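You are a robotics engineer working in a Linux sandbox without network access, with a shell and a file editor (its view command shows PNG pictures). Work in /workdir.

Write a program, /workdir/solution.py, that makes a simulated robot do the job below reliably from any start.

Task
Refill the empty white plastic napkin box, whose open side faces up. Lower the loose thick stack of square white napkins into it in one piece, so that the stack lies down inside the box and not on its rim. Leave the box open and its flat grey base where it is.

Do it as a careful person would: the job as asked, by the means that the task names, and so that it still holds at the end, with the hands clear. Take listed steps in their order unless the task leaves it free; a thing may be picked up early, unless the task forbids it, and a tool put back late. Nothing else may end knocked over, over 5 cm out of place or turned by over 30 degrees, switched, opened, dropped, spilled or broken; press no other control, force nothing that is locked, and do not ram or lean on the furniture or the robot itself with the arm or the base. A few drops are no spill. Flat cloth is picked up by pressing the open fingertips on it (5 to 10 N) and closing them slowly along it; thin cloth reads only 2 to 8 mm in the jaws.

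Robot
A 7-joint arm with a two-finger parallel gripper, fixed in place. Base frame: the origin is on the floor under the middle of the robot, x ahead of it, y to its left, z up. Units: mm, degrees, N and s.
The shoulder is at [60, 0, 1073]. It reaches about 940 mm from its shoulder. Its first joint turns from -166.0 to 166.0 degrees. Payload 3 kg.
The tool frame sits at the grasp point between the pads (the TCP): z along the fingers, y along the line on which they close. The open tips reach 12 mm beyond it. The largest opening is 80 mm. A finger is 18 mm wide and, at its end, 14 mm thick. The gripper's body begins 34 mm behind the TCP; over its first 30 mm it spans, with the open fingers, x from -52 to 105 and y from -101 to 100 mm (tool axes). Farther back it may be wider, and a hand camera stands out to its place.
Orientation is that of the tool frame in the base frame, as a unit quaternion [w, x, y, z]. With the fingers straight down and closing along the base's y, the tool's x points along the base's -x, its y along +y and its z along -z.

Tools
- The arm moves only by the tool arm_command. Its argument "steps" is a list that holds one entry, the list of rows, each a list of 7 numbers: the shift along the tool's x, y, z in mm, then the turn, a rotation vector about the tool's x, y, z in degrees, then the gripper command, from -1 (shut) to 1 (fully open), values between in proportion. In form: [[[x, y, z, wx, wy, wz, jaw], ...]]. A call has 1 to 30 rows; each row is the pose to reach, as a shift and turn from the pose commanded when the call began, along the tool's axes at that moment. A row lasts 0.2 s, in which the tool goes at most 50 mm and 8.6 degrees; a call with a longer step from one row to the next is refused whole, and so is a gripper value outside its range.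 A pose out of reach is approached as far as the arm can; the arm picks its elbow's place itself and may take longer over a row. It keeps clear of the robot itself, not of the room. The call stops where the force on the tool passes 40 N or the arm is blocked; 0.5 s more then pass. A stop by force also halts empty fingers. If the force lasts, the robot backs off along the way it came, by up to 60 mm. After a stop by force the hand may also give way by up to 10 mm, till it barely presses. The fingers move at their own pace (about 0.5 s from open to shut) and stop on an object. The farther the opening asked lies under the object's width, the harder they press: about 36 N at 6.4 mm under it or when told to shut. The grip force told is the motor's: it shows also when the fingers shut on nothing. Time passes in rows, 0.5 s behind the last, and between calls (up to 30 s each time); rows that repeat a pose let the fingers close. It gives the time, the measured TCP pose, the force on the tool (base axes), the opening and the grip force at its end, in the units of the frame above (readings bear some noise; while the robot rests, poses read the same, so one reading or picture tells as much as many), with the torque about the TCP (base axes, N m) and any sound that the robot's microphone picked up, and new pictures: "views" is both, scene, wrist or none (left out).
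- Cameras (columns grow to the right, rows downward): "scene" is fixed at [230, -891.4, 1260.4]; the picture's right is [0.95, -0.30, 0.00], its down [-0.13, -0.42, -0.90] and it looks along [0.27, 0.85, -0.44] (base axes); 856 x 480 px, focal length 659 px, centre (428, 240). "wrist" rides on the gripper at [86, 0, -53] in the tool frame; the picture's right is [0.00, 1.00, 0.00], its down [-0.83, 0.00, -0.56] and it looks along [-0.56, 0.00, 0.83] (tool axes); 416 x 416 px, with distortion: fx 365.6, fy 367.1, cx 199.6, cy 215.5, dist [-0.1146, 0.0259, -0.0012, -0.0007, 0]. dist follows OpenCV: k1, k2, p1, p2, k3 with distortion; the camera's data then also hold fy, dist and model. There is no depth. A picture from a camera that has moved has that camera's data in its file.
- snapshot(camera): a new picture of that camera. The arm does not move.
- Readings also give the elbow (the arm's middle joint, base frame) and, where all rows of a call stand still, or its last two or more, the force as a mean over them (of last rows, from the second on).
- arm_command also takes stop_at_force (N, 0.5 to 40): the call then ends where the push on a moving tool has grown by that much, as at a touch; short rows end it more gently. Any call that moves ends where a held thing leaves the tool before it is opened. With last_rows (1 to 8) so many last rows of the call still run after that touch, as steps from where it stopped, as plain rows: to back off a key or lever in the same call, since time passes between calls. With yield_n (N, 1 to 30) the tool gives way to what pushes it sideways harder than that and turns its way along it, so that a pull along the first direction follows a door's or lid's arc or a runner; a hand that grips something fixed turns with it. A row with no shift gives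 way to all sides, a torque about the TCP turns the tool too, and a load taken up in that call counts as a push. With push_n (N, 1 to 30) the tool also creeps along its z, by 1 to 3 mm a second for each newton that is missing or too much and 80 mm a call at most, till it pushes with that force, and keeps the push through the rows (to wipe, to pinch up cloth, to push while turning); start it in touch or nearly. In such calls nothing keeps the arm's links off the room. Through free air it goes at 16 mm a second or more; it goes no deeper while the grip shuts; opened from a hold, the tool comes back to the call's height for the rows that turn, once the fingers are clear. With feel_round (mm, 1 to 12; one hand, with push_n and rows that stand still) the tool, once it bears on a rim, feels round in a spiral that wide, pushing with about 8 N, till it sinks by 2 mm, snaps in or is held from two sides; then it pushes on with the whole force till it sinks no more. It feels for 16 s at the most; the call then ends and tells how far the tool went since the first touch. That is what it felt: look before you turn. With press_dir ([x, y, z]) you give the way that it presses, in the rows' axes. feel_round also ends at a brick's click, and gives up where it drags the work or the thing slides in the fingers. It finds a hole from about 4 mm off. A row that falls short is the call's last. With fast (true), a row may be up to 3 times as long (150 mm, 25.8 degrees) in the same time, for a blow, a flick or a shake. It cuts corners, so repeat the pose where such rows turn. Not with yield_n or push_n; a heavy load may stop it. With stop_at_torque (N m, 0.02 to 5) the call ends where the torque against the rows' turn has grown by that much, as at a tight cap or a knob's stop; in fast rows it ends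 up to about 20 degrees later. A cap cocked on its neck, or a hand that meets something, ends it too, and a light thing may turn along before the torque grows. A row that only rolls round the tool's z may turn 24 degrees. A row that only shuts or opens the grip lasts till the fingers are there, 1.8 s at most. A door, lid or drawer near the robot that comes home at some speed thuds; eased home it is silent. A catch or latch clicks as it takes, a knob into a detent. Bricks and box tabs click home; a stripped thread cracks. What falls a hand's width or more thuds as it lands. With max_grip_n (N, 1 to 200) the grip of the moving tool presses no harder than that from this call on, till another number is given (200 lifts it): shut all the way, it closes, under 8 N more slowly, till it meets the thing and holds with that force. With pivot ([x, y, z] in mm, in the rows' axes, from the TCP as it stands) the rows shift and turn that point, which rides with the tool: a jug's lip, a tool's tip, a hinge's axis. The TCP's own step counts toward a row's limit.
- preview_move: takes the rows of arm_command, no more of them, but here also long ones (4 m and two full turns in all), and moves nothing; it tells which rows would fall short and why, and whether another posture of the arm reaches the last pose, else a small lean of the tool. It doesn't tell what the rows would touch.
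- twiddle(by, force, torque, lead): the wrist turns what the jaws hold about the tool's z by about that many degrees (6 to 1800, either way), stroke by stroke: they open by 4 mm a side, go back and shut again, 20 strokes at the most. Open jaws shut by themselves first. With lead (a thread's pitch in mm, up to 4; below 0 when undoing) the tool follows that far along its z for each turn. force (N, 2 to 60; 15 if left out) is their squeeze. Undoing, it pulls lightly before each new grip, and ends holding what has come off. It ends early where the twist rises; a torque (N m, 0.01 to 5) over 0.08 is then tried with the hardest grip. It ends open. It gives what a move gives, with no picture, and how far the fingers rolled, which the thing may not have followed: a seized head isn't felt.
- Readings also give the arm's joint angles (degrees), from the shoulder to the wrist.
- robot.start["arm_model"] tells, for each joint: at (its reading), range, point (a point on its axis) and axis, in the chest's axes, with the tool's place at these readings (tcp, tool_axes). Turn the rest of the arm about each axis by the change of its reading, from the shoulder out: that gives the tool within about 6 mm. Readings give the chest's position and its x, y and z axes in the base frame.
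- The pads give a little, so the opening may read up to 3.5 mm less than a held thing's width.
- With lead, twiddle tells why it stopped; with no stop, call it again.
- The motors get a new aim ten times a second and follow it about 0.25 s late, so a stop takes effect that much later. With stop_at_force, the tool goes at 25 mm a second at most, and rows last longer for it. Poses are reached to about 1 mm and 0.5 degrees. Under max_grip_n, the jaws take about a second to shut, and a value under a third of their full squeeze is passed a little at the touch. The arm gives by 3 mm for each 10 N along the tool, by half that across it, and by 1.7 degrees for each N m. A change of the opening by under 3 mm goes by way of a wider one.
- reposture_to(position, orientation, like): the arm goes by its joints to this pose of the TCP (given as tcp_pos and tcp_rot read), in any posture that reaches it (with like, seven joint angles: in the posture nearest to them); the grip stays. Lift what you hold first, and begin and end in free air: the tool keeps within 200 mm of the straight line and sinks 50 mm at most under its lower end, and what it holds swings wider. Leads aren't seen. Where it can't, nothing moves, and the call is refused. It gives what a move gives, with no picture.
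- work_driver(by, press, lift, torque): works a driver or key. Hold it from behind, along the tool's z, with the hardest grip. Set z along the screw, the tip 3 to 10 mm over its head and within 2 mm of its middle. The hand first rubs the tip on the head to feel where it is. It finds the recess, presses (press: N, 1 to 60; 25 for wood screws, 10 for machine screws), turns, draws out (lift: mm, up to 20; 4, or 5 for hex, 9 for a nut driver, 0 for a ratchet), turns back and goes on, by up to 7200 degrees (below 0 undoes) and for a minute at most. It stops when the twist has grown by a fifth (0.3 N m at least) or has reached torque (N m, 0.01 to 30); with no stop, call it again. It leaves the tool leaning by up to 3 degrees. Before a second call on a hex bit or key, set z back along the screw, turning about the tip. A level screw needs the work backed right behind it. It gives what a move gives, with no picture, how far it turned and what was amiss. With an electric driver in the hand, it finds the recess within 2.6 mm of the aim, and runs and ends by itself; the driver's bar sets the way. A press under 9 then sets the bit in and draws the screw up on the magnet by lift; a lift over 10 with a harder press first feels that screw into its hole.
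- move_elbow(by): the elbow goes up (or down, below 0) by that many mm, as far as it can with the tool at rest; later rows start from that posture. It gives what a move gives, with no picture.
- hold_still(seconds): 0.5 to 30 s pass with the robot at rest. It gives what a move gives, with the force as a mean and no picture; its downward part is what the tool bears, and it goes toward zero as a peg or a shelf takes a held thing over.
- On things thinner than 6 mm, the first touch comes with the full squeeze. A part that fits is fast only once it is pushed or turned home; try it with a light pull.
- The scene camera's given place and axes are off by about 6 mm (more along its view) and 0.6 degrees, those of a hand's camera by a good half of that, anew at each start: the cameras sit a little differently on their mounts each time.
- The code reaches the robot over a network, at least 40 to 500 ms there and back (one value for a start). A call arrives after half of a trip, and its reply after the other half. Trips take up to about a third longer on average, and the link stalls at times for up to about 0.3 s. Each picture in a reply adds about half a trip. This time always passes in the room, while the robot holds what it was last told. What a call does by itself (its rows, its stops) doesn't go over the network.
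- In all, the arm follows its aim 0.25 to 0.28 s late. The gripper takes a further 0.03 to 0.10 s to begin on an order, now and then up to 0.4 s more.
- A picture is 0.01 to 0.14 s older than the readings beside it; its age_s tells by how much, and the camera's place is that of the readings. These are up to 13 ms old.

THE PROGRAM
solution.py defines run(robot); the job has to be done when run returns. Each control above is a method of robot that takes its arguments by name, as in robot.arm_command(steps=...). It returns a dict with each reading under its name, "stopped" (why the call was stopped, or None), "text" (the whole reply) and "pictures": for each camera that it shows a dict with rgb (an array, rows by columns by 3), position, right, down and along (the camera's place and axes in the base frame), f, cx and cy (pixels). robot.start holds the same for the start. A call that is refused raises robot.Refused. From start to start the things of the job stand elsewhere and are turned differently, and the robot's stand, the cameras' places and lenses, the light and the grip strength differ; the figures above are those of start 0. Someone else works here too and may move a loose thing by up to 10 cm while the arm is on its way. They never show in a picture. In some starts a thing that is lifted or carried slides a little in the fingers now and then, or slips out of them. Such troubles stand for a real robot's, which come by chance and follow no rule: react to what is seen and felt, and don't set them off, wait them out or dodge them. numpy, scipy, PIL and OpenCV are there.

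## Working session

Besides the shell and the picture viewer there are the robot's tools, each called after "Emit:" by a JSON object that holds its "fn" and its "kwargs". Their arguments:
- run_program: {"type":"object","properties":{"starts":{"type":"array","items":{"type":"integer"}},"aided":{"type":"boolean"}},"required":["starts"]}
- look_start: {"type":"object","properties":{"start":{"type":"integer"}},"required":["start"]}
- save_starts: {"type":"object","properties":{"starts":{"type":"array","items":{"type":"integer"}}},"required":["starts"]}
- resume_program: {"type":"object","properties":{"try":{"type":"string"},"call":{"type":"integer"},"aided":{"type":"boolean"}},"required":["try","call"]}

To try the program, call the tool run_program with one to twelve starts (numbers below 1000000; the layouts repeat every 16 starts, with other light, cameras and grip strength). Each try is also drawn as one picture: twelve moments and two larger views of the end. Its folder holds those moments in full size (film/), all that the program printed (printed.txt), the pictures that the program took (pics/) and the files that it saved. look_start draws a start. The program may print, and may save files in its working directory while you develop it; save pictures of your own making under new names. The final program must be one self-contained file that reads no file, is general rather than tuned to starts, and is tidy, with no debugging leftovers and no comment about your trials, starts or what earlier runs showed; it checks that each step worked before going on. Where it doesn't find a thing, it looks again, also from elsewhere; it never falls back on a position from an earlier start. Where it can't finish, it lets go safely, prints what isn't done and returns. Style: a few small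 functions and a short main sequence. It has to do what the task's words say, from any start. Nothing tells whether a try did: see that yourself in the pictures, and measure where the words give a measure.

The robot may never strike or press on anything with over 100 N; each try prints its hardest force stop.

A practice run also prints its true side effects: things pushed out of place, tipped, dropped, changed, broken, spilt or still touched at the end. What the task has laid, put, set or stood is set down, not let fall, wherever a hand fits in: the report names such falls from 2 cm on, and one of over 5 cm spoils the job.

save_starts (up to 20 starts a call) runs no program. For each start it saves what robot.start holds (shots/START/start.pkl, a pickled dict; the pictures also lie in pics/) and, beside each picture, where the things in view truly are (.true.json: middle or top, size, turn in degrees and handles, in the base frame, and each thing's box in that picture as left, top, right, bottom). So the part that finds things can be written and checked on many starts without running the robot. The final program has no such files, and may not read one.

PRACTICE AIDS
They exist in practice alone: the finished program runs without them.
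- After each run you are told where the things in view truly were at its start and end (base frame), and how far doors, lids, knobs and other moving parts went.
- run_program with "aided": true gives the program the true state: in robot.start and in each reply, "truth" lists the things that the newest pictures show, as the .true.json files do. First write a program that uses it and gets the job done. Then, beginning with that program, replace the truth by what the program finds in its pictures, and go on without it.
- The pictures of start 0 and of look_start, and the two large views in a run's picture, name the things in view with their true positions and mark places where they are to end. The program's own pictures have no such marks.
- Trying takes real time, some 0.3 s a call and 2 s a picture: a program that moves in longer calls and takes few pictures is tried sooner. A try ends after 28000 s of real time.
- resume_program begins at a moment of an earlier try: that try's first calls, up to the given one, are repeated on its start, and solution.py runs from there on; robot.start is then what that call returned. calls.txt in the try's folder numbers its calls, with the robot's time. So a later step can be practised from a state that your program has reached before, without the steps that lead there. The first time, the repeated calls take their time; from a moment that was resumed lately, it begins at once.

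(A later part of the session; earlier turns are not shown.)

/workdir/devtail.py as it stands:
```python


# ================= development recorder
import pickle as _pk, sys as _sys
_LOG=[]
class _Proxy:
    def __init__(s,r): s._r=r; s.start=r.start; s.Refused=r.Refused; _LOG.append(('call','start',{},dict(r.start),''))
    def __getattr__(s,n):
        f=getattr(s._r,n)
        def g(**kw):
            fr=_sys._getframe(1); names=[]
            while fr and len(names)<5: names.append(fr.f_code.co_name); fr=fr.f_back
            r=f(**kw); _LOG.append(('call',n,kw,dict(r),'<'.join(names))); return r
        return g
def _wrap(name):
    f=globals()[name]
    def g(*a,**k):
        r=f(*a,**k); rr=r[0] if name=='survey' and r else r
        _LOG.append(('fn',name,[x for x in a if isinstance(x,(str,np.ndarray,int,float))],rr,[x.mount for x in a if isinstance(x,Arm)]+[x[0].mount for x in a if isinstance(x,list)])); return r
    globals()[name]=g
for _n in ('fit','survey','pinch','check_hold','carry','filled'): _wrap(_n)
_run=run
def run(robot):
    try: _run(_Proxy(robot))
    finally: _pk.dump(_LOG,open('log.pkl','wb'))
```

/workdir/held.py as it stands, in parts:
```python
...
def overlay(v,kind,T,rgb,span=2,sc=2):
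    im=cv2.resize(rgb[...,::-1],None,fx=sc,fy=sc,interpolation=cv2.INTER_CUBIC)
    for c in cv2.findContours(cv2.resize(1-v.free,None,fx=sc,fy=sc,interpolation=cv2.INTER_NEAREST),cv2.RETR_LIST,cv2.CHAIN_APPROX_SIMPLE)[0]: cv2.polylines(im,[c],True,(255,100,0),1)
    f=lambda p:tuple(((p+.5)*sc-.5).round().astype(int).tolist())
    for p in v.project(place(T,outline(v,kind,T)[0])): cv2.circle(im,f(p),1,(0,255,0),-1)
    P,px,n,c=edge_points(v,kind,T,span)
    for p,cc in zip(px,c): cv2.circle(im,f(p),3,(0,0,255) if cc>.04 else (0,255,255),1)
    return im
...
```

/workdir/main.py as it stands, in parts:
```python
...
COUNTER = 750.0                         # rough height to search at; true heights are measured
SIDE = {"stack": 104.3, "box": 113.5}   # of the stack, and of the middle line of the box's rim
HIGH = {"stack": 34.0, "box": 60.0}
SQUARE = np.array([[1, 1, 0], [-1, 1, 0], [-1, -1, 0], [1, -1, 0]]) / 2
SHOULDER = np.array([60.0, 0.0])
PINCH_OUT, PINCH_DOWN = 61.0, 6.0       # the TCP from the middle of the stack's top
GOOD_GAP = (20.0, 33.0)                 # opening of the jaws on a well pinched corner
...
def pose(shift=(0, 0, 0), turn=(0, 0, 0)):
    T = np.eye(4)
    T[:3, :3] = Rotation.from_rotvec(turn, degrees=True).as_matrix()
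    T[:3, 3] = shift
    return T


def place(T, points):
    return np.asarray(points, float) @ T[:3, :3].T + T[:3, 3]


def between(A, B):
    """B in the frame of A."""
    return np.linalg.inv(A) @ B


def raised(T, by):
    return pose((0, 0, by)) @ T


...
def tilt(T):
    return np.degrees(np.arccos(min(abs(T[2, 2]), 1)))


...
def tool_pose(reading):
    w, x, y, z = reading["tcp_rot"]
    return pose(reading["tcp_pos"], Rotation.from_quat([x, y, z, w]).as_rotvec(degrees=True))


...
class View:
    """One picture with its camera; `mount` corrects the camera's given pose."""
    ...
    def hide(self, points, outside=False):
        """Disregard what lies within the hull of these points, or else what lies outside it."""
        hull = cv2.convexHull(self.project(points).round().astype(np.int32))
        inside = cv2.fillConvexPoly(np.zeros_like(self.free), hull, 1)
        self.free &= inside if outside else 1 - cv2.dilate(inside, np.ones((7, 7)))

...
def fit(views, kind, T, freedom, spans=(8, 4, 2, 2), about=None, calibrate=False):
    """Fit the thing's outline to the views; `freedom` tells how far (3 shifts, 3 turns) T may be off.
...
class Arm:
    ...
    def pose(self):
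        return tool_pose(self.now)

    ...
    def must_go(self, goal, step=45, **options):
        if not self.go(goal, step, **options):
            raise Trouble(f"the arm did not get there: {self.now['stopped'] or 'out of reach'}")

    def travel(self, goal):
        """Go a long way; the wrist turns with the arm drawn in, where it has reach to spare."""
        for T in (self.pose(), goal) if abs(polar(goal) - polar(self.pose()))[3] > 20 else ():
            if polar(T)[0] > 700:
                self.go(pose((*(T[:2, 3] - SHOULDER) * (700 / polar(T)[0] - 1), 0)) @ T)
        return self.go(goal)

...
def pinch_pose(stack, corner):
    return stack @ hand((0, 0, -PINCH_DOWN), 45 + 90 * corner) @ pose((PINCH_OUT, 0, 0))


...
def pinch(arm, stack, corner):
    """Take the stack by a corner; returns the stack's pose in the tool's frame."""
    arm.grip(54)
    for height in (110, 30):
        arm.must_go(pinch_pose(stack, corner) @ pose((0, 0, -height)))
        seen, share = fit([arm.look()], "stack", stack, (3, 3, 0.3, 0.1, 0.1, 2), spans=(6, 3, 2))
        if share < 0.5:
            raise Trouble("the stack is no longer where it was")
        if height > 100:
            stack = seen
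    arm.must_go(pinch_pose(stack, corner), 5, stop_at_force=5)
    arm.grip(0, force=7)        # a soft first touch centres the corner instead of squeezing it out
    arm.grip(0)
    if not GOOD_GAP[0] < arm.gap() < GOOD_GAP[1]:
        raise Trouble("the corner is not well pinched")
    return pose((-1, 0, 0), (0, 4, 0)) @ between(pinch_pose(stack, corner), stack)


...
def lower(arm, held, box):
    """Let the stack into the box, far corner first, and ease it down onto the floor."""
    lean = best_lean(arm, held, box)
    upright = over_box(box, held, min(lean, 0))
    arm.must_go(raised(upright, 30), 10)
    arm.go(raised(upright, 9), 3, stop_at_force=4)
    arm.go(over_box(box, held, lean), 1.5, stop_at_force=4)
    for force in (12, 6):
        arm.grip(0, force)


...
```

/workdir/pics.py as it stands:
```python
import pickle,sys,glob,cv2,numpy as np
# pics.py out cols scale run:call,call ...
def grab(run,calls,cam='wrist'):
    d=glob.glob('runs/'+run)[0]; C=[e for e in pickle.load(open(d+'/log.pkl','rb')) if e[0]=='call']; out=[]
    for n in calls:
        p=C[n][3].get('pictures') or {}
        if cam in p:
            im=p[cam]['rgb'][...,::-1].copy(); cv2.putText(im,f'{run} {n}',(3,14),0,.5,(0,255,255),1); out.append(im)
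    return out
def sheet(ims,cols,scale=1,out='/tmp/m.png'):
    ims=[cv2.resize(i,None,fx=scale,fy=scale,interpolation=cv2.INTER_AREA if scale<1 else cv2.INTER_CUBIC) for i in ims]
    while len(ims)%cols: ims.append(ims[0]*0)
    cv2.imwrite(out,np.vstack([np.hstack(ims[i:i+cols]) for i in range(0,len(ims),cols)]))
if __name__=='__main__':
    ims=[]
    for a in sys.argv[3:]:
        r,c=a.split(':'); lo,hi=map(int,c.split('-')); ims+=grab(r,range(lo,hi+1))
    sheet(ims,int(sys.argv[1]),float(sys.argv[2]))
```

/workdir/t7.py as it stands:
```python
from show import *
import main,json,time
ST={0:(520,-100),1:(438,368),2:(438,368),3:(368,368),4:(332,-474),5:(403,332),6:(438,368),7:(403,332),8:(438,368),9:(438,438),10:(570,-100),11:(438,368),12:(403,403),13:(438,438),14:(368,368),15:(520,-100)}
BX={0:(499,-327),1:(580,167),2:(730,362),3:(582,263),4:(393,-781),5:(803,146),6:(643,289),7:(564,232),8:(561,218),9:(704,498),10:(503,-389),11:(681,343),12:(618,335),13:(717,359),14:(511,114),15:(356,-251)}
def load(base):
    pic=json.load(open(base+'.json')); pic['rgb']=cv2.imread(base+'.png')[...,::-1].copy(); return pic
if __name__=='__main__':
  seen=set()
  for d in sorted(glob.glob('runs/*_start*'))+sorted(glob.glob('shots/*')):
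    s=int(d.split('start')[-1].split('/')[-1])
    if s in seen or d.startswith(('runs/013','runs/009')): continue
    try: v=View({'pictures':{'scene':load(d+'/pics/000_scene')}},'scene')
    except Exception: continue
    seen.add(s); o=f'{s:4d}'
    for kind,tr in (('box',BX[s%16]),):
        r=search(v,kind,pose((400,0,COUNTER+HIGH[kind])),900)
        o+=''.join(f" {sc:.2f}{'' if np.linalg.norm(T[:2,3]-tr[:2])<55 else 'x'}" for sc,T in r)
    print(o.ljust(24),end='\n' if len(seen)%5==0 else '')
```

```bash
cd /workdir; python3 show.py 015_start106 m | sed -n '1,48p' | cut -c1-150; cat > summ.py <<'E'
from show import *
for d in sorted(glob.glob('runs/'+sys.argv[1]+'*')):
    L=pickle.load(open(d+'/log.pkl','rb')); o=[]; last=None
    for e in L:
        if e[0]=='call':
            if e[1] in('arm_command','start'):
                now=e[3]
                if 'lower' in e[4]: o.append(f"L{now['finger_gap']:.0f}"+('!' if now['stopped'] else ''))
        elif e[1]=='fit':
            last=e
            if e[2][0]=='box' or e[3][1]<.8: o.append(f"{e[2][0][0]}{e[3][1]:.2f}")
        elif e[1]=='check_hold':
            c=place(e[3],(0,0,-17)); o.append(f"{now['finger_gap']:.1f}({c[0]:.0f},{c[1]:.0f},{c[2]:.0f})")
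        elif e[1]=='filled': o.append(f"F={e[3]} z{last[3][0][2,3]:.0f} t{tilt(last[3][0]):.0f} s{last[3][1]:.2f}")
    print(d[9:],' '.join(o))
E
python3 summ.py 015
```

```text
== runs/015_start106
  0                                          p=[ 391.4    2.1 1079. ] gap 79.8 F=[0.9, -0.6, -0.1] None
  1 go<travel<spots<<genexpr><find           p=[ 391.4    2.2 1079. ] gap 79.8 F=[0.6, -0.5, -0.4] None
  3 go<travel<survey<g<<genexpr>             p=[ 554.4  -85.3 1014.8] gap 79.8 F=[0.6, 0.6, -0.4] None
  6 go<travel<survey<g<<genexpr>             p=[565.3 -89.5 914.7] gap 79.8 F=[-0.1, 0.4, -0.6] None
  9 go<travel<survey<g<<genexpr>             p=[ 508.2 -118.1  912.7] gap 79.8 F=[-0.2, 0.2, 0.3] None
  12 go<travel<survey<g<<genexpr>             p=[ 580.6 -119.9  954.9] gap 79.8 F=[0.4, 0.1, 0.2] None
  13 fit stack [ 570.8 -100.6  784.3] share 0.99  mount [-0.5  2.5  0.6] [-4.1 -2.7  8.7]
  14 go<travel<spots<<genexpr><find           p=[ 392.5    2.  1080. ] gap 79.8 F=[-0.3, 1.1, 0.1] None
  16 go<travel<survey<g<<genexpr>             p=[ 489.9 -378.1 1038.6] gap 79.8 F=[-0.6, 0.3, -0.8] None
  19 go<travel<survey<g<<genexpr>             p=[ 502.7 -369.2  943.3] gap 79.8 F=[-0.7, 0.4, 0.3] None
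  22 go<travel<survey<g<<genexpr>             p=[ 439.5 -366.7  937.1] gap 79.8 F=[0.6, 0.3, -1.0] None
  25 go<travel<survey<g<<genexpr>             p=[ 502.2 -403.6  981.8] gap 79.8 F=[-0.1, -0.6, 0.5] None
  26 fit box [ 503.8 -388.9  809.6] share 0.92  mount [-0.3  3.2  0.6] [-2.8 -3.1  6.9]
  27 grip<pinch<g<transfer<run                p=[ 502.1 -403.6  981.7] gap 54.1 F=[-0.1, 0.2, -0.2] None
  28 go<must_go<pinch<g<transfer              p=[522.6 -60.5 886.6] gap 54.1 F=[0.2, 0.2, -0.5] None
  29 fit stack [ 570.6 -100.4  784.1] share 1.00  mount [-0.3  3.2  0.6] [-2.8 -3.1  6.9]
  30 go<must_go<pinch<g<transfer              p=[523.6 -61.2 807.6] gap 54.1 F=[0.4, 0.8, 0.2] None
  31 fit stack [ 570.7 -100.8  784.1] share 1.00  mount [-0.3  3.2  0.6] [-2.8 -3.1  6.9]
  32 go<must_go<pinch<g<transfer              p=[523.7 -65.  778.3] gap 54.1 F=[0.9, -0.4, -0.5] None
  33 grip<pinch<g<transfer<run                p=[523.7 -64.8 778.6] gap 40.8 F=[-0.1, 0.0, -0.1] None
  34 grip<pinch<g<transfer<run                p=[523.6 -64.9 778.7] gap 10.5 F=[0.5, -0.1, -0.2] stopped in row 2: the held thing left the tool; the c
  35 grip<let_go<transfer<run<run             p=[523.6 -64.9 778.6] gap 24.3 F=[-0.3, 0.0, -0.6] None
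  36 go<let_go<transfer<run<run               p=[522.6 -64.2 888.3] gap 24.3 F=[0.6, -0.7, -0.9] None
  37 go<travel<survey<g<filled                p=[ 504.1 -387.  1040.9] gap 24.3 F=[1.1, -0.2, -0.2] None
  40 go<travel<survey<g<filled                p=[ 504.8 -372.8  942.3] gap 24.3 F=[-0.2, -0.4, -0.2] None
  43 go<travel<survey<g<filled                p=[ 438.9 -363.6  936.4] gap 24.3 F=[-0.4, 0.9, 0.3] None
  46 go<travel<survey<g<filled                p=[ 501.4 -404.9  982.3] gap 24.3 F=[0.3, -0.4, -0.2] None
  47 fit box [ 503.7 -388.9  810. ] share 0.94  mount [-1.3  2.8  0.2] [-3.6 -0.7  3.8]
  47 fit stack [ 503.3 -388.9  753.7] share 0.66  mount [-1.3  2.8  0.2] [-3.6 -0.7  3.8]
  47 filled False
  48 go<travel<survey<g<<genexpr>             p=[ 503.4 -387.1 1010.7] gap 24.3 F=[0.3, 0.0, 0.0] None
  49 go<travel<survey<g<<genexpr>             p=[ 503.5 -385.1 1014.8] gap 24.3 F=[0.0, 0.0, 0.2] None
  50 survey ['stack', array([ 503.8, -388.9,  809.6])] None
  51 go<travel<survey<g<<genexpr>             p=[ 569.7  -97.1 1015.2] gap 24.3 F=[0.2, 0.7, 0.8] None
  54 go<travel<survey<g<<genexpr>             p=[570.2 -96.1 914.9] gap 24.3 F=[-1.0, 0.0, -1.3] None
  57 go<travel<survey<g<<genexpr>             p=[ 512.8 -124.   910.7] gap 24.3 F=[0.1, -0.2, -1.2] None
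  60 go<travel<survey<g<<genexpr>             p=[ 583.8 -125.9  957. ] gap 24.3 F=[0.4, 0.1, 1.0] None
  61 fit stack [ 581.3 -111.   784.7] share 0.99  mount [-1.8  3.3  0.5] [-3.   0.4  3.8]
  62 go<travel<survey<g<<genexpr>             p=[ 503.7 -386.5 1038.8] gap 24.3 F=[-0.8, -0.4, -1.0] None
  65 go<travel<survey<g<<genexpr>             p=[ 503.2 -373.   941. ] gap 24.3 F=[0.6, 0.5, 0.0] None
  68 go<travel<survey<g<<genexpr>             p=[ 438.8 -365.3  938.5] gap 24.3 F=[0.5, 0.4, 1.2] None
  71 go<travel<survey<g<<genexpr>             p=[ 501.7 -402.2  982.6] gap 24.3 F=[0.5, 0.2, 0.4] None
  72 fit box [ 503.7 -389.   809.7] share 0.94  mount [-2.2  3.3  0.4] [-2.4  0.8  5.2]
  73 grip<pinch<g<transfer<run                p=[ 501.6 -402.3  982.4] gap 54.4 F=[-0.4, 0.8, 0.0] None
  74 go<must_go<pinch<g<transfer              p=[533.  -73.6 886.9] gap 54.4 F=[0.5, -0.6, -0.3] None
  75 fit stack [ 581.  -111.1  784.4] share 0.99  mount [-2.2  3.3  0.4] [-2.4  0.8  5.2]
  76 go<must_go<pinch<g<transfer              p=[532.6 -73.8 810. ] gap 54.4 F=[0.1, 0.6, -0.1] None
start100 b0.97 25.7(-62,1,17) 25.7(-62,-1,15) 25.7(-63,0,16) 25.5(-63,1,16) b0.95 L26 L26 L26 L27 L29 b1.00 F=True z783 t7 s0.81
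start101 b0.96 26.9(-63,1,14) 26.9(-63,-0,17) 26.8(-62,-0,19) 26.1(-62,-0,19) b0.97 L26 L26 L26 L28 L18! b1.00 s0.79 F=True z787 t1 s0.79
start102 b0.97 26.0(-63,0,16) 26.0(-62,-1,14) s0.76 26.0(-63,0,17) b0.93 L26 L26 L26 L27 L29 b1.00 s0.73 F=True z782 t5 s0.73
start103 b1.00 24.9(-61,1,18) s0.77 24.9(-62,1,19) 24.9(-63,0,20) b0.98 L25 L25 L25 L27 L29 b1.00 s0.79 F=True z786 t1 s0.79
start104 b1.00 26.4(-63,-1,15) 26.4(-63,-0,14) 26.4(-63,0,15) b0.93 L26 L26 L26 L28 L29 b1.00 s0.76 F=True z785 t1 s0.76
start105 b0.94 28.1(-64,1,13) 28.0(-64,1,13) 27.4(-64,2,13) b0.88 L27 L27 L27 L29 L29 b1.00 F=True z785 t3 s0.86
start106 b0.92 b0.94 s0.66 F=False z754 t4 s0.66 b0.94 25.4(-63,-2,15) 25.4(-64,-2,15) 25.2(-63,-0,17) 25.2(-62,0,16) b0.90 L25 L25 L25 L28 L30 b1.00 F=True z786 t1 s0.81
start107 b1.00 27.6(-63,1,14) 27.5(-63,0,16) 27.0(-63,-1,18) b0.97 L27 L27 L27! L28 L23 b1.00 F=True z786 t1 s0.93
start108 b0.99 24.6(-60,-0,18) 24.6(-60,-1,15) s0.70 24.4(-60,-0,15) b0.88 L24 L24 L24 L27 L28 b1.00 F=True z786 t1 s0.96
start109 b0.99 26.8(-63,1,15) 26.7(-61,0,17) 26.3(-63,0,19) b0.87 L26 L26 L26 L18 L19 b1.00 F=True z786 t1 s0.94
start110 b0.94 27.2(-63,1,15) 26.5(-62,0,18) s0.79 26.3(-63,0,18) b1.00 L26 L26 L26 L28 L16! b1.00 F=True z786 t1 s0.81
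start111 b1.00 26.3(-63,-0,16) 26.0(-63,-0,18) 26.0(-64,-0,17) b1.00 L26 L26 L26 L28 L29 b1.00 s0.69 F=True z786 t1 s0.69
```

```bash
cd /workdir && python3 - <<'E'
s=open('main.py').read()
def rep(a,b):
    global s
    assert s.count(a)==1,a
    s=s.replace(a,b)
rep('''    def travel(self, goal):''','''    def settle(self, goal, step, **options):
        """Go there and then make good what the arm has missed."""
        for _ in range(4):
            self.must_go(goal, step, **options)
            if np.linalg.norm(between(goal, self.pose())[:3, 3]) < 1:
                break

    def travel(self, goal):''')
rep("arm.must_go(pinch_pose(stack, corner), 5, stop_at_force=5)","arm.settle(pinch_pose(stack, corner), 5, stop_at_force=5)")
rep("arm.must_go(raised(upright, 30), 10)","arm.settle(raised(upright, 30), 10)")
rep("PINCH_OUT, PINCH_DOWN = 61.0, 6.0 ","PINCH_OUT, PINCH_DOWN = 61.0, 5.3 ")
open('main.py','w').write(s)
E
cat main.py devtail.py > solution.py && python3 -c "import solution"
```

```text
(no output)
```

Emit:
{"fn": "run_program", "kwargs": {"starts": [1000,2001,3002,4003,5004,6005,70006,80007,90008,123459,654330,999995]}}

```text
start 1000: the program ran to its end; ended at 83 s after 67 calls; force stops 0; side effects: none; picture: runs/016_start1000/film.png
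truly, at the start (base frame, mm): napkin stack middle [438.0, 368.0, 767.0]; napkin box top [561.0, 218.0, 753.0], turned 34.0 degrees; napkin wrapper middle [318.0, 655.0, 769.0]
truly, at the end (base frame, mm): napkin stack middle [559.0, 218.0, 769.0]; napkin box top [561.0, 218.0, 753.0], turned 33.0 degrees; napkin box middle [561.0, 218.0, 780.0], turned 33.0 degrees
The stack lies in the box.

start 2001: the program ran to its end; ended at 85 s after 66 calls; force stops 0; side effects: none; picture: runs/016_start2001/film.png
truly, at the start (base frame, mm): napkin stack middle [438.0, 368.0, 767.0]; napkin box top [580.0, 167.0, 753.0], turned -98.0 degrees; napkin box middle [580.0, 167.0, 780.0], turned -98.0 degrees
truly, at the end (base frame, mm): napkin stack middle [577.0, 165.0, 769.0]; napkin box top [579.0, 166.0, 753.0], turned -98.0 degrees; napkin box middle [579.0, 166.0, 780.0], turned -98.0 degrees
The stack lies in the box.

start 3002: the program ran to its end; ended at 86 s after 64 calls; force stops 0; side effects: none; picture: runs/016_start3002/film.png
truly, at the start (base frame, mm): napkin stack middle [570.0, -100.0, 767.0]; napkin wrapper middle [688.0, 188.0, 769.0]
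truly, at the end (base frame, mm): napkin stack middle [502.0, -388.0, 769.0]; napkin box top [503.0, -389.0, 753.0], turned 83.0 degrees; napkin box middle [503.0, -389.0, 780.0], turned 83.0 degrees
The stack lies in the box.

start 4003: the program ran to its end; ended at 100 s after 65 calls; force stops 0; side effects: none; picture: runs/016_start4003/film.png
truly, at the start (base frame, mm): napkin stack middle [368.0, 368.0, 767.0]; napkin box middle [582.0, 263.0, 780.0], turned 55.0 degrees
truly, at the end (base frame, mm): napkin stack middle [579.0, 261.0, 769.0]; napkin box top [581.0, 261.0, 753.0], turned 53.0 degrees; napkin box middle [581.0, 261.0, 780.0], turned 53.0 degrees; napkin box base middle [596.0, 596.0, 757.0], turned -43.0 degrees
The stack lies in the box.

start 5004: the program ran to its end; ended at 91 s after 69 calls; force stops 0; side effects: none; picture: runs/016_start5004/film.png
truly, at the start (base frame, mm): napkin stack middle [403.0, 403.0, 767.0]; napkin wrapper middle [282.0, 690.0, 769.0]
truly, at the end (base frame, mm): napkin stack middle [617.0, 336.0, 769.0]; napkin box top [619.0, 335.0, 753.0], turned -147.0 degrees; napkin box middle [619.0, 335.0, 780.0], turned -147.0 degrees; napkin box base middle [631.0, 631.0, 757.0], turned -43.0 degrees
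The stack lies in the box.

start 6005: the program ran to its end; ended at 112 s after 68 calls; force stops 0; side effects: none; picture: runs/016_start6005/film.png
truly, at the start (base frame, mm): napkin stack middle [403.0, 332.0, 767.0]
truly, at the end (base frame, mm): napkin stack middle [806.0, 147.0, 769.0]; napkin box top [806.0, 147.0, 753.0], turned 158.0 degrees; napkin box middle [806.0, 147.0, 780.0], turned 158.0 degrees; standing paper napkin middle [1018.0, -29.0, 840.0]; full napkin box middle [1018.0, -28.0, 785.0], turned -37.0 degrees; full napkin box base middle [1018.0, -28.0, 757.0], turned -37.0 degrees; salt shaker middle [1146.0, 156.0, 794.0], turned -45.0 degrees
The stack lies in the box.

start 70006: the program ran to its end; ended at 85 s after 66 calls; force stops 0; side effects: none; picture: runs/016_start70006/film.png
truly, at the start (base frame, mm): napkin stack middle [438.0, 368.0, 767.0]; napkin box middle [643.0, 289.0, 780.0], turned 138.0 degrees
truly, at the end (base frame, mm): napkin stack middle [641.0, 288.0, 769.0]; napkin box top [643.0, 289.0, 753.0], turned 138.0 degrees; napkin box middle [643.0, 289.0, 780.0], turned 138.0 degrees; napkin box base middle [666.0, 596.0, 757.0], turned -43.0 degrees
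The stack lies in the box.

start 80007: the program ran to its end; ended at 99 s after 64 calls; force stops 0; side effects: none; picture: runs/016_start80007/film.png
truly, at the start (base frame, mm): napkin stack middle [403.0, 332.0, 767.0]; napkin box top [564.0, 232.0, 753.0], turned -32.0 degrees; napkin box middle [564.0, 232.0, 780.0], turned -32.0 degrees
truly, at the end (base frame, mm): napkin stack middle [562.0, 232.0, 769.0]; napkin box top [564.0, 232.0, 753.0], turned -32.0 degrees; napkin box middle [564.0, 232.0, 780.0], turned -32.0 degrees; napkin box base middle [631.0, 560.0, 757.0], turned -43.0 degrees
The stack lies in the box.

start 90008: the program ran to its end; ended at 98 s after 67 calls; force stops 0; side effects: none; picture: runs/016_start90008/film.png
truly, at the start (base frame, mm): napkin stack middle [438.0, 368.0, 767.0]
truly, at the end (base frame, mm): napkin stack middle [558.0, 220.0, 769.0]; napkin box top [561.0, 219.0, 753.0], turned 34.0 degrees; napkin box middle [561.0, 219.0, 780.0], turned 34.0 degrees
The stack lies in the box.

start 123459: the program ran to its end; ended at 82 s after 66 calls; force stops 0; side effects: none; picture: runs/016_start123459/film.png
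truly, at the start (base frame, mm): napkin stack middle [368.0, 368.0, 767.0]; napkin box top [582.0, 263.0, 753.0], turned 55.0 degrees; napkin box middle [582.0, 263.0, 780.0], turned 55.0 degrees
truly, at the end (base frame, mm): napkin stack middle [579.0, 262.0, 769.0]; napkin box top [582.0, 263.0, 753.0], turned 54.0 degrees; napkin box middle [582.0, 263.0, 780.0], turned 54.0 degrees; napkin box base middle [596.0, 596.0, 757.0], turned -43.0 degrees
The stack lies in the box.

start 654330: the program ran to its end; ended at 86 s after 67 calls; force stops 0; side effects: none; picture: runs/016_start654330/film.png
truly, at the start (base frame, mm): napkin stack middle [570.0, -100.0, 767.0]
truly, at the end (base frame, mm): napkin stack middle [502.0, -387.0, 769.0]; napkin box top [503.0, -389.0, 753.0], turned 83.0 degrees; napkin box middle [503.0, -389.0, 780.0], turned 83.0 degrees
The stack lies in the box.

start 999995: the program ran to its end; ended at 84 s after 69 calls; force stops 0; side effects: none; picture: runs/016_start999995/film.png
truly, at the start (base frame, mm): napkin stack middle [438.0, 368.0, 767.0]; napkin box middle [681.0, 343.0, 780.0], turned 27.0 degrees
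truly, at the end (base frame, mm): napkin stack middle [681.0, 343.0, 769.0]; napkin box top [681.0, 344.0, 753.0], turned 28.0 degrees; napkin box middle [681.0, 344.0, 780.0], turned 28.0 degrees; napkin box base middle [666.0, 596.0, 757.0], turned -43.0 degrees
The stack lies in the box.
```

```bash
cd /workdir && python3 summ.py 016; python3 - <<'E'
from show import *
for d in sorted(glob.glob('runs/016*')):
    C=[e for e in pickle.load(open(d+'/log.pkl','rb')) if e[0]=='call' and e[1] in('arm_command','start')]; o=[]
    for a,b in zip(C,C[1:]):
        if 'settle' in b[4]:
            r=b[2]['steps'][0][-1]; g=tool_pose(a[3])@pose(r[:3],r[3:6]); o.append(('P' if 'pinch' in b[4] else 'L')+str(between(g,tool_pose(b[3]))[:3,3]))
    print(d[9:],*o)
E
```

```text
start1000 b1.00 25.8(-62,0,18) 25.8(-62,-1,17) s0.76 25.8(-62,0,19) b0.80 L26 L26 L26 L28 L29 b1.00 F=True z786 t1 s0.87
start123459 b0.94 26.0(-63,-1,17) s0.77 25.9(-63,-1,18) 25.9(-63,-1,18) b0.92 L26 L26 L26 L26 L28 L29 b1.00 s0.75 F=True z782 t5 s0.75
start2001 b1.00 26.0(-63,0,16) 26.0(-63,-1,14) 25.9(-63,-1,14) s0.76 25.1(-63,-0,18) b0.95 L25 L25 L25 L25 L27 L29 b0.99 F=True z786 t1 s0.84
start3002 b0.92 26.3(-63,1,17) 26.3(-62,-1,15) 25.9(-63,1,18) s0.79 25.9(-63,1,18) b0.98 L26 L26 L26 L27 L28 b1.00 F=True z786 t1 s0.93
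start4003 b0.94 25.8(-63,-0,17) s0.76 25.8(-62,-1,15) s0.77 25.8(-63,1,18) b0.93 L26 L26 L26 L25 L28 L29 b1.00 s0.72 F=True z785 t1 s0.72
start5004 b0.97 25.8(-63,1,18) 25.8(-63,0,16) 25.3(-63,0,16) b0.88 L25 L25 L25 L25 L27 L29 b1.00 F=True z786 t1 s0.85
start6005 b0.96 27.5(-62,1,16) 27.3(-63,0,17) 27.3(-62,-1,21) 27.2(-61,-0,20) s0.77 27.2(-62,-0,19) b0.97 L27 L27 L27 L28 L15! b1.00 s0.74 F=True z786 t2 s0.74
start654330 b0.92 25.3(-62,1,18) 25.5(-62,0,14) 25.5(-62,0,15) s0.75 25.5(-63,1,18) b0.97 L26 L26 L26 L26 L26 L28 L29 b1.00 F=True z786 t1 s0.90
start70006 b1.00 25.9(-62,0,18) 25.9(-62,-1,16) 25.9(-63,-0,19) b0.97 L26 L26 L26 L26 L27 L29 b1.00 s0.71 F=True z782 t5 s0.71
start80007 b0.94 25.9(-62,0,18) 25.9(-62,-0,15) 26.0(-63,-0,19) b0.97 L26 L26 L26 L28 L29 b1.00 s0.76 F=True z785 t1 s0.76
start90008 b1.00 25.6(-63,-0,18) 25.6(-62,-1,15) 25.6(-62,-1,15) b0.78 L26 L26 L26 L26 L26 L27 L29 b1.00 F=True z786 t1 s0.89
start999995 b0.97 27.5(-63,1,15) 27.1(-63,0,17) 27.0(-63,-1,19) b0.95 L27 L27 L27 L28 L18! b1.00 F=True z785 t1 s0.97
start1000 P[-0.5  1.9 -0.4] P[-0.3 -1.6 -0.1] P[ 0.   0.4 -0.1] L[-0.1 -0.6 -0.6]
start123459 P[-0.9  3.7  2.9] P[0.  0.4 0.6] L[-1.2  0.5  1.7] L[ 0.  -0.5 -0.4]
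start2001 P[ 0.4 -0.2  0.8] L[-0.3  0.3  1.3] L[0.3 0.6 0.4]
start3002 P[ 0.1 -0.7  0.5] L[-0.5 -0.5  0.1]
start4003 P[ 0.4 -0.1  0.3] L[-0.3  0.3  1.6] L[-0.1 -0.6  0.5]
start5004 P[ 0.2  2.3 -0.7] P[-0.5 -0.7 -0.7] P[ 0.3 -0.9 -0.8] P[-0.2 -0.5  0.3] L[-1.5 -0.3 -0.5] L[ 0.5  0.5 -0.1]
start6005 P[-0.1  0.3 -0.5] L[ 0.1 -0.5  0.3]
start654330 P[ 0.5 -0.3 -0.8] P[ 0.6 -0.2  0.3] L[-0.4  1.1  0.2] L[-0.5 -1.1 -0.7] L[ 0.6 -0.1  0.5]
start70006 P[-0.4 -0.1 -0.7] L[ 1.1  1.  -0.4] L[ 0.3  0.2 -0.2]
start80007 P[-0.1 -0.8 -0.2] L[ 0.1  0.  -0. ]
start90008 P[-0.5 -0.7 -0.3] L[-0.5 -0.7  0.7] L[ 0.8  0.4 -0.5] L[-0.5  0.2 -0.5]
start999995 P[ 1.9 -0.7  0.6] P[-0.8  0.2 -0.4] L[-0.4 -0.5  0.3]
```

```bash
cd /workdir && cat > moved.py <<'E'
from t7 import *
for d in sorted(glob.glob('runs/'+sys.argv[1]+'*')):
    L=pickle.load(open(d+'/log.pkl','rb')); s=int(d.split('start')[-1]); o=[]
    for kind,tab in (('stack',ST),('box',BX)):
        T=next((e[3] for e in L if e[0]=='fn' and e[1]=='survey' and e[2][0]==kind and e[3] is not None),None)
        o.append(None if T is None else T[:3,3]-[*tab[s%16],COUNTER+HIGH[kind]])
    print(d[9:].ljust(12),*o,end=' |\n' if s%2 else ' | ')
E
python3 moved.py '01[56]'
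```

```text
start100     [-0.1 -0.2  0.8] [-0.3  1.4  0.7] | start101     [-0.  -0.5  1.2] [-1.3  0.3  0.7] |
start102     [ 1.2 -1.2  0.8] [ 0.8 -0.8 -0.9] | start103     [0.1 0.1 0.6] [ 0.1  0.3 -0.4] |
start104     [ 0.3 -0.8  0.6] [-0.  -0.2 -0.4] | start105     [ 0.7 -0.4  1.1] [-0.4 -0.7  1.3] |
start106     [ 0.8 -0.6  0.3] [ 0.8  0.1 -0.4] | start107     [ 0.7 -0.5  0.9] [-0.2  0.4 -0.4] |
start108     [ 0.7 -0.4  0.8] [ 0.3  0.2 -0.9] | start109     [0.5 0.3 1.1] [-0.9  0.6  0.7] |
start110     [ 0.1 -0.5  0.4] [ 0.1  0.1 -0.3] | start111     [-0.1 -0.8  1. ] [-0.  -0.3 -0.3] |
start1000    [ 0.7 -0.5  0.4] [ 0.3 -0.1 -0.5] | start123459  [ 0.2 -0.7  0.7] [-0.1 -0.6 -0.4] |
start2001    [ 0.7 -0.9  0.5] [-0.2 -0.4  0.4] |
start3002    [-0.1 -0.5  0.8] [-0.1 -0.  -0.4] | start4003    [-0.1 -0.7  1.2] [-0.3 -0.4 -0.7] |
start5004    [ 0.3 -0.1  0.8] [-0.3  0.5 -0.3] | start6005    [ 0.5 -0.6  1. ] [-0.4 -0.1 -0.3] |
start654330  [-0.3 -0.7  0.7] [-0.1 -0.3 -1. ] | start70006   [ 0.7 -0.7  0.9] [ 0.6 -0.3 -0.4] | start80007   [ 0.4 -0.3  0.7] [ 0.2 -0.3 -0.6] |
start90008   [ 1.1 -0.7  0.7] [ 0.8 -0.2 -0.3] | start999995  [ 1.  -0.9  0.4] [ 0.1 -0.1 -0.8] |
```

Emit:
{"fn": "run_program", "kwargs": {"starts": [32,33,35,38,39,40,41,43,44,45,46,47]}}

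```text
start 32: the program ran to its end; ended at 84 s after 62 calls; force stops 0; side effects: none; picture: runs/017_start32/film.png
truly, at the start (base frame, mm): napkin stack middle [520.0, -100.0, 767.0]; napkin box middle [499.0, -327.0, 780.0], turned -65.0 degrees
truly, at the end (base frame, mm): napkin stack middle [495.0, -326.0, 769.0]; napkin box top [497.0, -327.0, 753.0], turned -65.0 degrees; napkin box middle [497.0, -327.0, 780.0], turned -65.0 degrees
The stack lies in the box.

start 33: the program ran to its end; ended at 82 s after 66 calls; force stops 0; side effects: none; picture: runs/017_start33/film.png
truly, at the start (base frame, mm): napkin stack middle [438.0, 368.0, 767.0]; napkin box top [580.0, 167.0, 753.0], turned -98.0 degrees; napkin box middle [580.0, 167.0, 780.0], turned -98.0 degrees
truly, at the end (base frame, mm): napkin stack middle [577.0, 164.0, 769.0]; napkin box top [579.0, 166.0, 753.0], turned -98.0 degrees; napkin box middle [579.0, 166.0, 780.0], turned -98.0 degrees
The stack lies in the box.

start 35: the program ran to its end; ended at 81 s after 65 calls; force stops 0; side effects: none; picture: runs/017_start35/film.png
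truly, at the start (base frame, mm): napkin stack middle [368.0, 368.0, 767.0]; napkin box top [582.0, 262.0, 753.0], turned 55.0 degrees; napkin box middle [582.0, 262.0, 780.0], turned 55.0 degrees
truly, at the end (base frame, mm): napkin stack middle [578.0, 262.0, 769.0]; napkin box top [581.0, 262.0, 753.0], turned 54.0 degrees; napkin box middle [581.0, 262.0, 780.0], turned 54.0 degrees; napkin box base middle [596.0, 596.0, 757.0], turned -43.0 degrees
The stack lies in the box.

start 38: the program ran to its end; ended at 88 s after 66 calls; force stops 0; side effects: none; picture: runs/017_start38/film.png
truly, at the start (base frame, mm): napkin stack middle [438.0, 368.0, 767.0]; napkin box top [643.0, 289.0, 753.0], turned 138.0 degrees; napkin box middle [643.0, 289.0, 780.0], turned 138.0 degrees
truly, at the end (base frame, mm): napkin stack middle [640.0, 289.0, 769.0]; napkin box top [642.0, 289.0, 753.0], turned 138.0 degrees; napkin box middle [642.0, 289.0, 780.0], turned 138.0 degrees; napkin box base middle [666.0, 596.0, 757.0], turned -43.0 degrees
The stack lies in the box.

start 39: the program ran to its end; ended at 93 s after 66 calls; force stops 0; side effects: none; picture: runs/017_start39/film.png
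truly, at the start (base frame, mm): napkin stack middle [403.0, 332.0, 767.0]; napkin box top [564.0, 232.0, 753.0], turned -32.0 degrees; napkin box middle [564.0, 232.0, 780.0], turned -32.0 degrees; napkin box base middle [631.0, 561.0, 757.0], turned -43.0 degrees
truly, at the end (base frame, mm): napkin stack middle [561.0, 230.0, 769.0]; napkin box top [563.0, 232.0, 753.0], turned -32.0 degrees; napkin box middle [563.0, 232.0, 780.0], turned -32.0 degrees; napkin box base middle [631.0, 561.0, 757.0], turned -43.0 degrees
The stack lies in the box.

start 40: the program ran to its end; ended at 96 s after 67 calls; force stops 0; side effects: none; picture: runs/017_start40/film.png
truly, at the start (base frame, mm): napkin stack middle [438.0, 368.0, 767.0]
truly, at the end (base frame, mm): napkin stack middle [560.0, 218.0, 769.0]; napkin box top [562.0, 217.0, 753.0], turned 35.0 degrees; napkin box middle [562.0, 217.0, 780.0], turned 35.0 degrees
The stack lies in the box.

start 41: the program ran to its end; ended at 128 s after 80 calls; force stops 0; side effects: none; picture: runs/017_start41/film.png
truly, at the start (base frame, mm): napkin stack middle [438.0, 439.0, 767.0]; napkin wrapper middle [318.0, 726.0, 769.0]
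truly, at the end (base frame, mm): napkin stack middle [705.0, 495.0, 769.0]; napkin box top [706.0, 496.0, 753.0], turned -141.0 degrees; napkin box middle [706.0, 496.0, 780.0], turned -141.0 degrees; napkin box base middle [666.0, 667.0, 757.0], turned -43.0 degrees
The stack lies in the box.

start 43: the program ran to its end; ended at 108 s after 68 calls; force stops 0; side effects: none; picture: runs/017_start43/film.png
truly, at the start (base frame, mm): napkin stack middle [438.0, 368.0, 767.0]
truly, at the end (base frame, mm): napkin stack middle [683.0, 342.0, 769.0]; napkin box top [682.0, 344.0, 753.0], turned 28.0 degrees; napkin box middle [682.0, 344.0, 780.0], turned 28.0 degrees; napkin box base middle [666.0, 596.0, 757.0], turned -43.0 degrees
The stack lies in the box.

start 44: the program ran to its end; ended at 85 s after 66 calls; force stops 0; side effects: none; picture: runs/017_start44/film.png
truly, at the start (base frame, mm): napkin stack middle [403.0, 403.0, 767.0]; napkin box top [618.0, 335.0, 753.0], turned -147.0 degrees; napkin box middle [618.0, 335.0, 780.0], turned -147.0 degrees
truly, at the end (base frame, mm): napkin stack middle [615.0, 335.0, 769.0]; napkin box top [617.0, 336.0, 753.0], turned -147.0 degrees; napkin box middle [617.0, 336.0, 780.0], turned -147.0 degrees; napkin box base middle [631.0, 631.0, 757.0], turned -43.0 degrees
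The stack lies in the box.

start 45: the program ran to its end; ended at 93 s after 66 calls; force stops 0; side effects: none; picture: runs/017_start45/film.png
truly, at the start (base frame, mm): napkin stack middle [438.0, 438.0, 767.0]; napkin wrapper middle [318.0, 725.0, 769.0]
truly, at the end (base frame, mm): napkin stack middle [719.0, 360.0, 769.0]; napkin box top [720.0, 360.0, 753.0], turned -56.0 degrees; napkin box middle [720.0, 360.0, 780.0], turned -56.0 degrees; napkin box base middle [666.0, 666.0, 757.0], turned -43.0 degrees; standing paper napkin middle [1053.0, 77.0, 840.0]
The stack lies in the box.

start 46: the program ran to its end; ended at 89 s after 65 calls; force stops 0; side effects: none; picture: runs/017_start46/film.png
truly, at the start (base frame, mm): napkin stack middle [368.0, 368.0, 767.0]; napkin box top [511.0, 114.0, 753.0], turned 48.0 degrees; napkin box middle [511.0, 114.0, 780.0], turned 48.0 degrees
truly, at the end (base frame, mm): napkin stack middle [513.0, 112.0, 769.0]; napkin box top [515.0, 113.0, 753.0], turned 50.0 degrees; napkin box middle [515.0, 113.0, 780.0], turned 50.0 degrees
The stack lies in the box.

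start 47: the program ran to its end; ended at 87 s after 62 calls; force stops 0; side effects: none; picture: runs/017_start47/film.png
truly, at the start (base frame, mm): napkin stack middle [520.0, -100.0, 767.0]; napkin box top [356.0, -251.0, 753.0], turned -84.0 degrees; napkin box middle [356.0, -251.0, 780.0], turned -84.0 degrees
truly, at the end (base frame, mm): napkin stack middle [353.0, -249.0, 769.0]; napkin box top [355.0, -250.0, 753.0], turned -85.0 degrees; napkin box middle [355.0, -250.0, 780.0], turned -85.0 degrees
The stack lies in the box.
```

```bash
cd /workdir && python3 summ.py 017 | cut -c1-220; python3 show.py 017_start41 | cut -c1-140 | sed -n 1,22p
```

```text
start32 b0.99 25.9(-63,-0,18) s0.77 25.8(-62,-1,15) 25.8(-63,-1,19) b0.95 L26 L26 L26 L27 L29 b0.99 s0.75 F=True z785 t2 s0.75
start33 b0.99 26.7(-63,-0,18) 26.7(-63,-1,16) s0.75 26.7(-63,-1,18) s0.79 26.1(-63,-1,19) b0.97 L26 L26 L26 L26 L28 L29 b1.00 F=True z786 t1 s0.80
start35 b0.90 25.5(-62,-0,18) s0.75 25.5(-61,-1,16) 25.5(-63,-0,19) b0.93 L26 L26 L26 L28 L29 b1.00 s0.79 F=True z782 t5 s0.79
start38 b1.00 26.5(-63,-0,17) 26.5(-63,-0,18) 26.4(-63,0,18) b0.95 L26 L26 L26 L28 L30 b1.00 s0.63 F=True z782 t5 s0.63
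start39 b0.93 26.1(-62,1,18) 26.1(-62,-0,15) 26.1(-63,0,19) b0.97 L26 L26 L26 L28 L29 b1.00 F=True z780 t7 s0.84
start40 b0.99 25.9(-63,0,17) 25.9(-63,-0,15) s0.63 25.4(-62,1,14) b0.80 L25 L25 L25 L25 L27 L29 b1.00 F=True z786 t1 s0.93
start41 b0.96 25.3(-63,-0,17) 25.3(-64,-0,16) s0.74 25.1(-63,1,15) b0.67 b1.00 25.0(-62,-0,10) s0.75 25.0(-62,-1,10) s0.67 25.0(-63,2,15) b0.75 L25 L25 L25 L25 L19 L19 b1.00 s0.79 F=True z782 t5 s0.79
start43 b1.00 28.1(-63,0,15) 27.9(-64,0,17) 27.8(-63,0,18) b0.90 L28 L28 L28 L28 L29 L16! b1.00 F=True z786 t1 s0.93
start44 b0.94 25.9(-62,1,18) 25.9(-62,-0,16) 25.9(-62,0,16) b0.85 L26 L26 L26 L26 L28 L29 b1.00 s0.78 F=True z785 t1 s0.78
start45 b1.00 27.1(-63,1,15) s0.70 26.9(-62,2,17) s0.73 26.4(-63,-1,18) b0.92 L26 L26 L26 L27 L21 b1.00 s0.79 F=True z785 t1 s0.79
start46 b0.97 26.8(-64,2,14) 26.8(-63,2,19) s0.73 26.5(-63,2,19) b1.00 L26 L26 L26 L27 L26 L22 b1.00 s0.75 F=True z785 t1 s0.75
start47 b1.00 26.3(-62,-0,18) 26.3(-62,-0,18) 26.3(-63,-1,19) b1.00 L26 L26 L26 L27 L29 b1.00 s0.75 F=True z786 t1 s0.75
== runs/017_start41
  14 fit stack [439.4 438.4 785.1] share 1.00  mount [ 0.6  4.2 -1.2] [-1.7  1.1 -1.7]
  29 fit box [704.8 498.6 809.5] share 0.96  mount [ 0.8  4.1 -0.9] [-1.3 -0.1 -1.2]
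  32 fit stack [438.9 438.7 783.9] share 1.00  mount [ 0.8  4.1 -0.9] [-1.3 -0.1 -1.2]
  34 fit stack [439.1 438.9 783.9] share 1.00  mount [ 0.8  4.1 -0.9] [-1.3 -0.1 -1.2]
  37 pinch gap 25.7 est [-61.    0.   15.9]
  39 fit stack [438.7 441.7 807.3] share 1.00  mount [ 0.8  4.1 -0.9] [-1.3 -0.1 -1.2]
  39 check_hold gap 25.3 est [-63.1  -0.1  16.8]
  43 fit stack [588.7 490.5 872.7] share 1.00  mount [ 0.8  4.1 -0.9] [-1.3 -0.1 -1.2]
  43 check_hold gap 25.3 est [-63.6  -0.4  15.6]
  45 fit stack [706.9 499.3 868.2] share 0.74  mount [ 0.8  4.1 -0.9] [-1.3 -0.1 -1.2]
  45 check_hold gap 25.1 est [-63.1   0.9  15.2]
  46 fit box [704.2 498.2 809.5] share 0.67  mount [ 0.8  4.1 -0.9] [-1.3 -0.1 -1.2]
  48 fit box [704.9 498.4 809.5] share 1.00  mount [ 0.8  4.1 -0.9] [-1.3 -0.1 -1.2]
  50 fit stack [ 702.9  497.3 1054.4] share 0.81  mount [ 0.8  4.1 -0.9] [-1.3 -0.1 -1.2]
  50 check_hold gap 25.0 est [-61.9  -0.5   9.7]
  54 fit stack [ 703.5  497.5 1016.1] share 0.75  mount [ 0.8  4.1 -0.9] [-1.3 -0.1 -1.2]
  54 check_hold gap 25.0 est [-62.   -0.6   9.6]
  56 fit stack [707.6 501.4 871. ] share 0.67  mount [ 0.8  4.1 -0.9] [-1.3 -0.1 -1.2]
  56 check_hold gap 25.0 est [-63.    2.1  15.1]
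  57 fit box [704.6 498.  809.5] share 0.75  mount [ 0.8  4.1 -0.9] [-1.3 -0.1 -1.2]
  80 fit box [707.2 496.7 809.1] share 1.00  mount [ 1.   3.6 -0.5] [-1.7 -0.6  0.7]
```

```bash
cd /workdir && cat > fill.py <<'E'
from held import *
from pics import sheet
def fill_data(pats):
    D=[]
    for pat in pats:
      for d in sorted(glob.glob('runs/'+pat+'*')):
        L=pickle.load(open(d+'/log.pkl','rb')); rs=[]
        for e in L:
            if e[0]=='call':
                if e[1] in('arm_command','start'): now=e[3]
                if e[1]=='snapshot' and 'survey' in e[4]: rs.append({**now,'pictures':e[3]['pictures']})
            elif e[1]=='fit' and e[2][0]=='box': mount=e[4][0]
            elif e[1]=='survey':
                if e[2][0]=='box' and e[3] is not None: D.append(dict(run=d[5:],rs=rs,box=e[3],mount=mount,full=None))
                rs=[]
            elif e[1]=='filled' and D: D[-1]['full']=e[3]
    return D
if __name__=='__main__':
    ims=[]
    for r in fill_data(['017_start38','017_start39']):
        if not r['full']: continue
        vs=[View(x,'wrist',r['mount']) for x in r['rs']]; box=r['box']
        for v in vs: v.hide(place(box, SQUARE * (SIDE["box"] - 5)), outside=True)
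        lying=raised(box,-24); T,sh=fit(vs,'stack',lying,(3,3,6,3,3,3),spans=(6,3,2,2)); print(between(lying,T)[:3,3],tilt(T),sh)
        ims+=[overlay(v,'stack',T,x['pictures']['wrist']['rgb'])[130:730,100:700] for v,x in zip(vs[1:],r['rs'][1:])]
    sheet(ims,3,.85)
E
python3 fill.py
```

```text
[-1.8  1.1 -3.6] 5.237547490068491 0.6323529411764706
[-2.1  0.6 -5.2] 6.8546781843585665 0.8372093023255814
```

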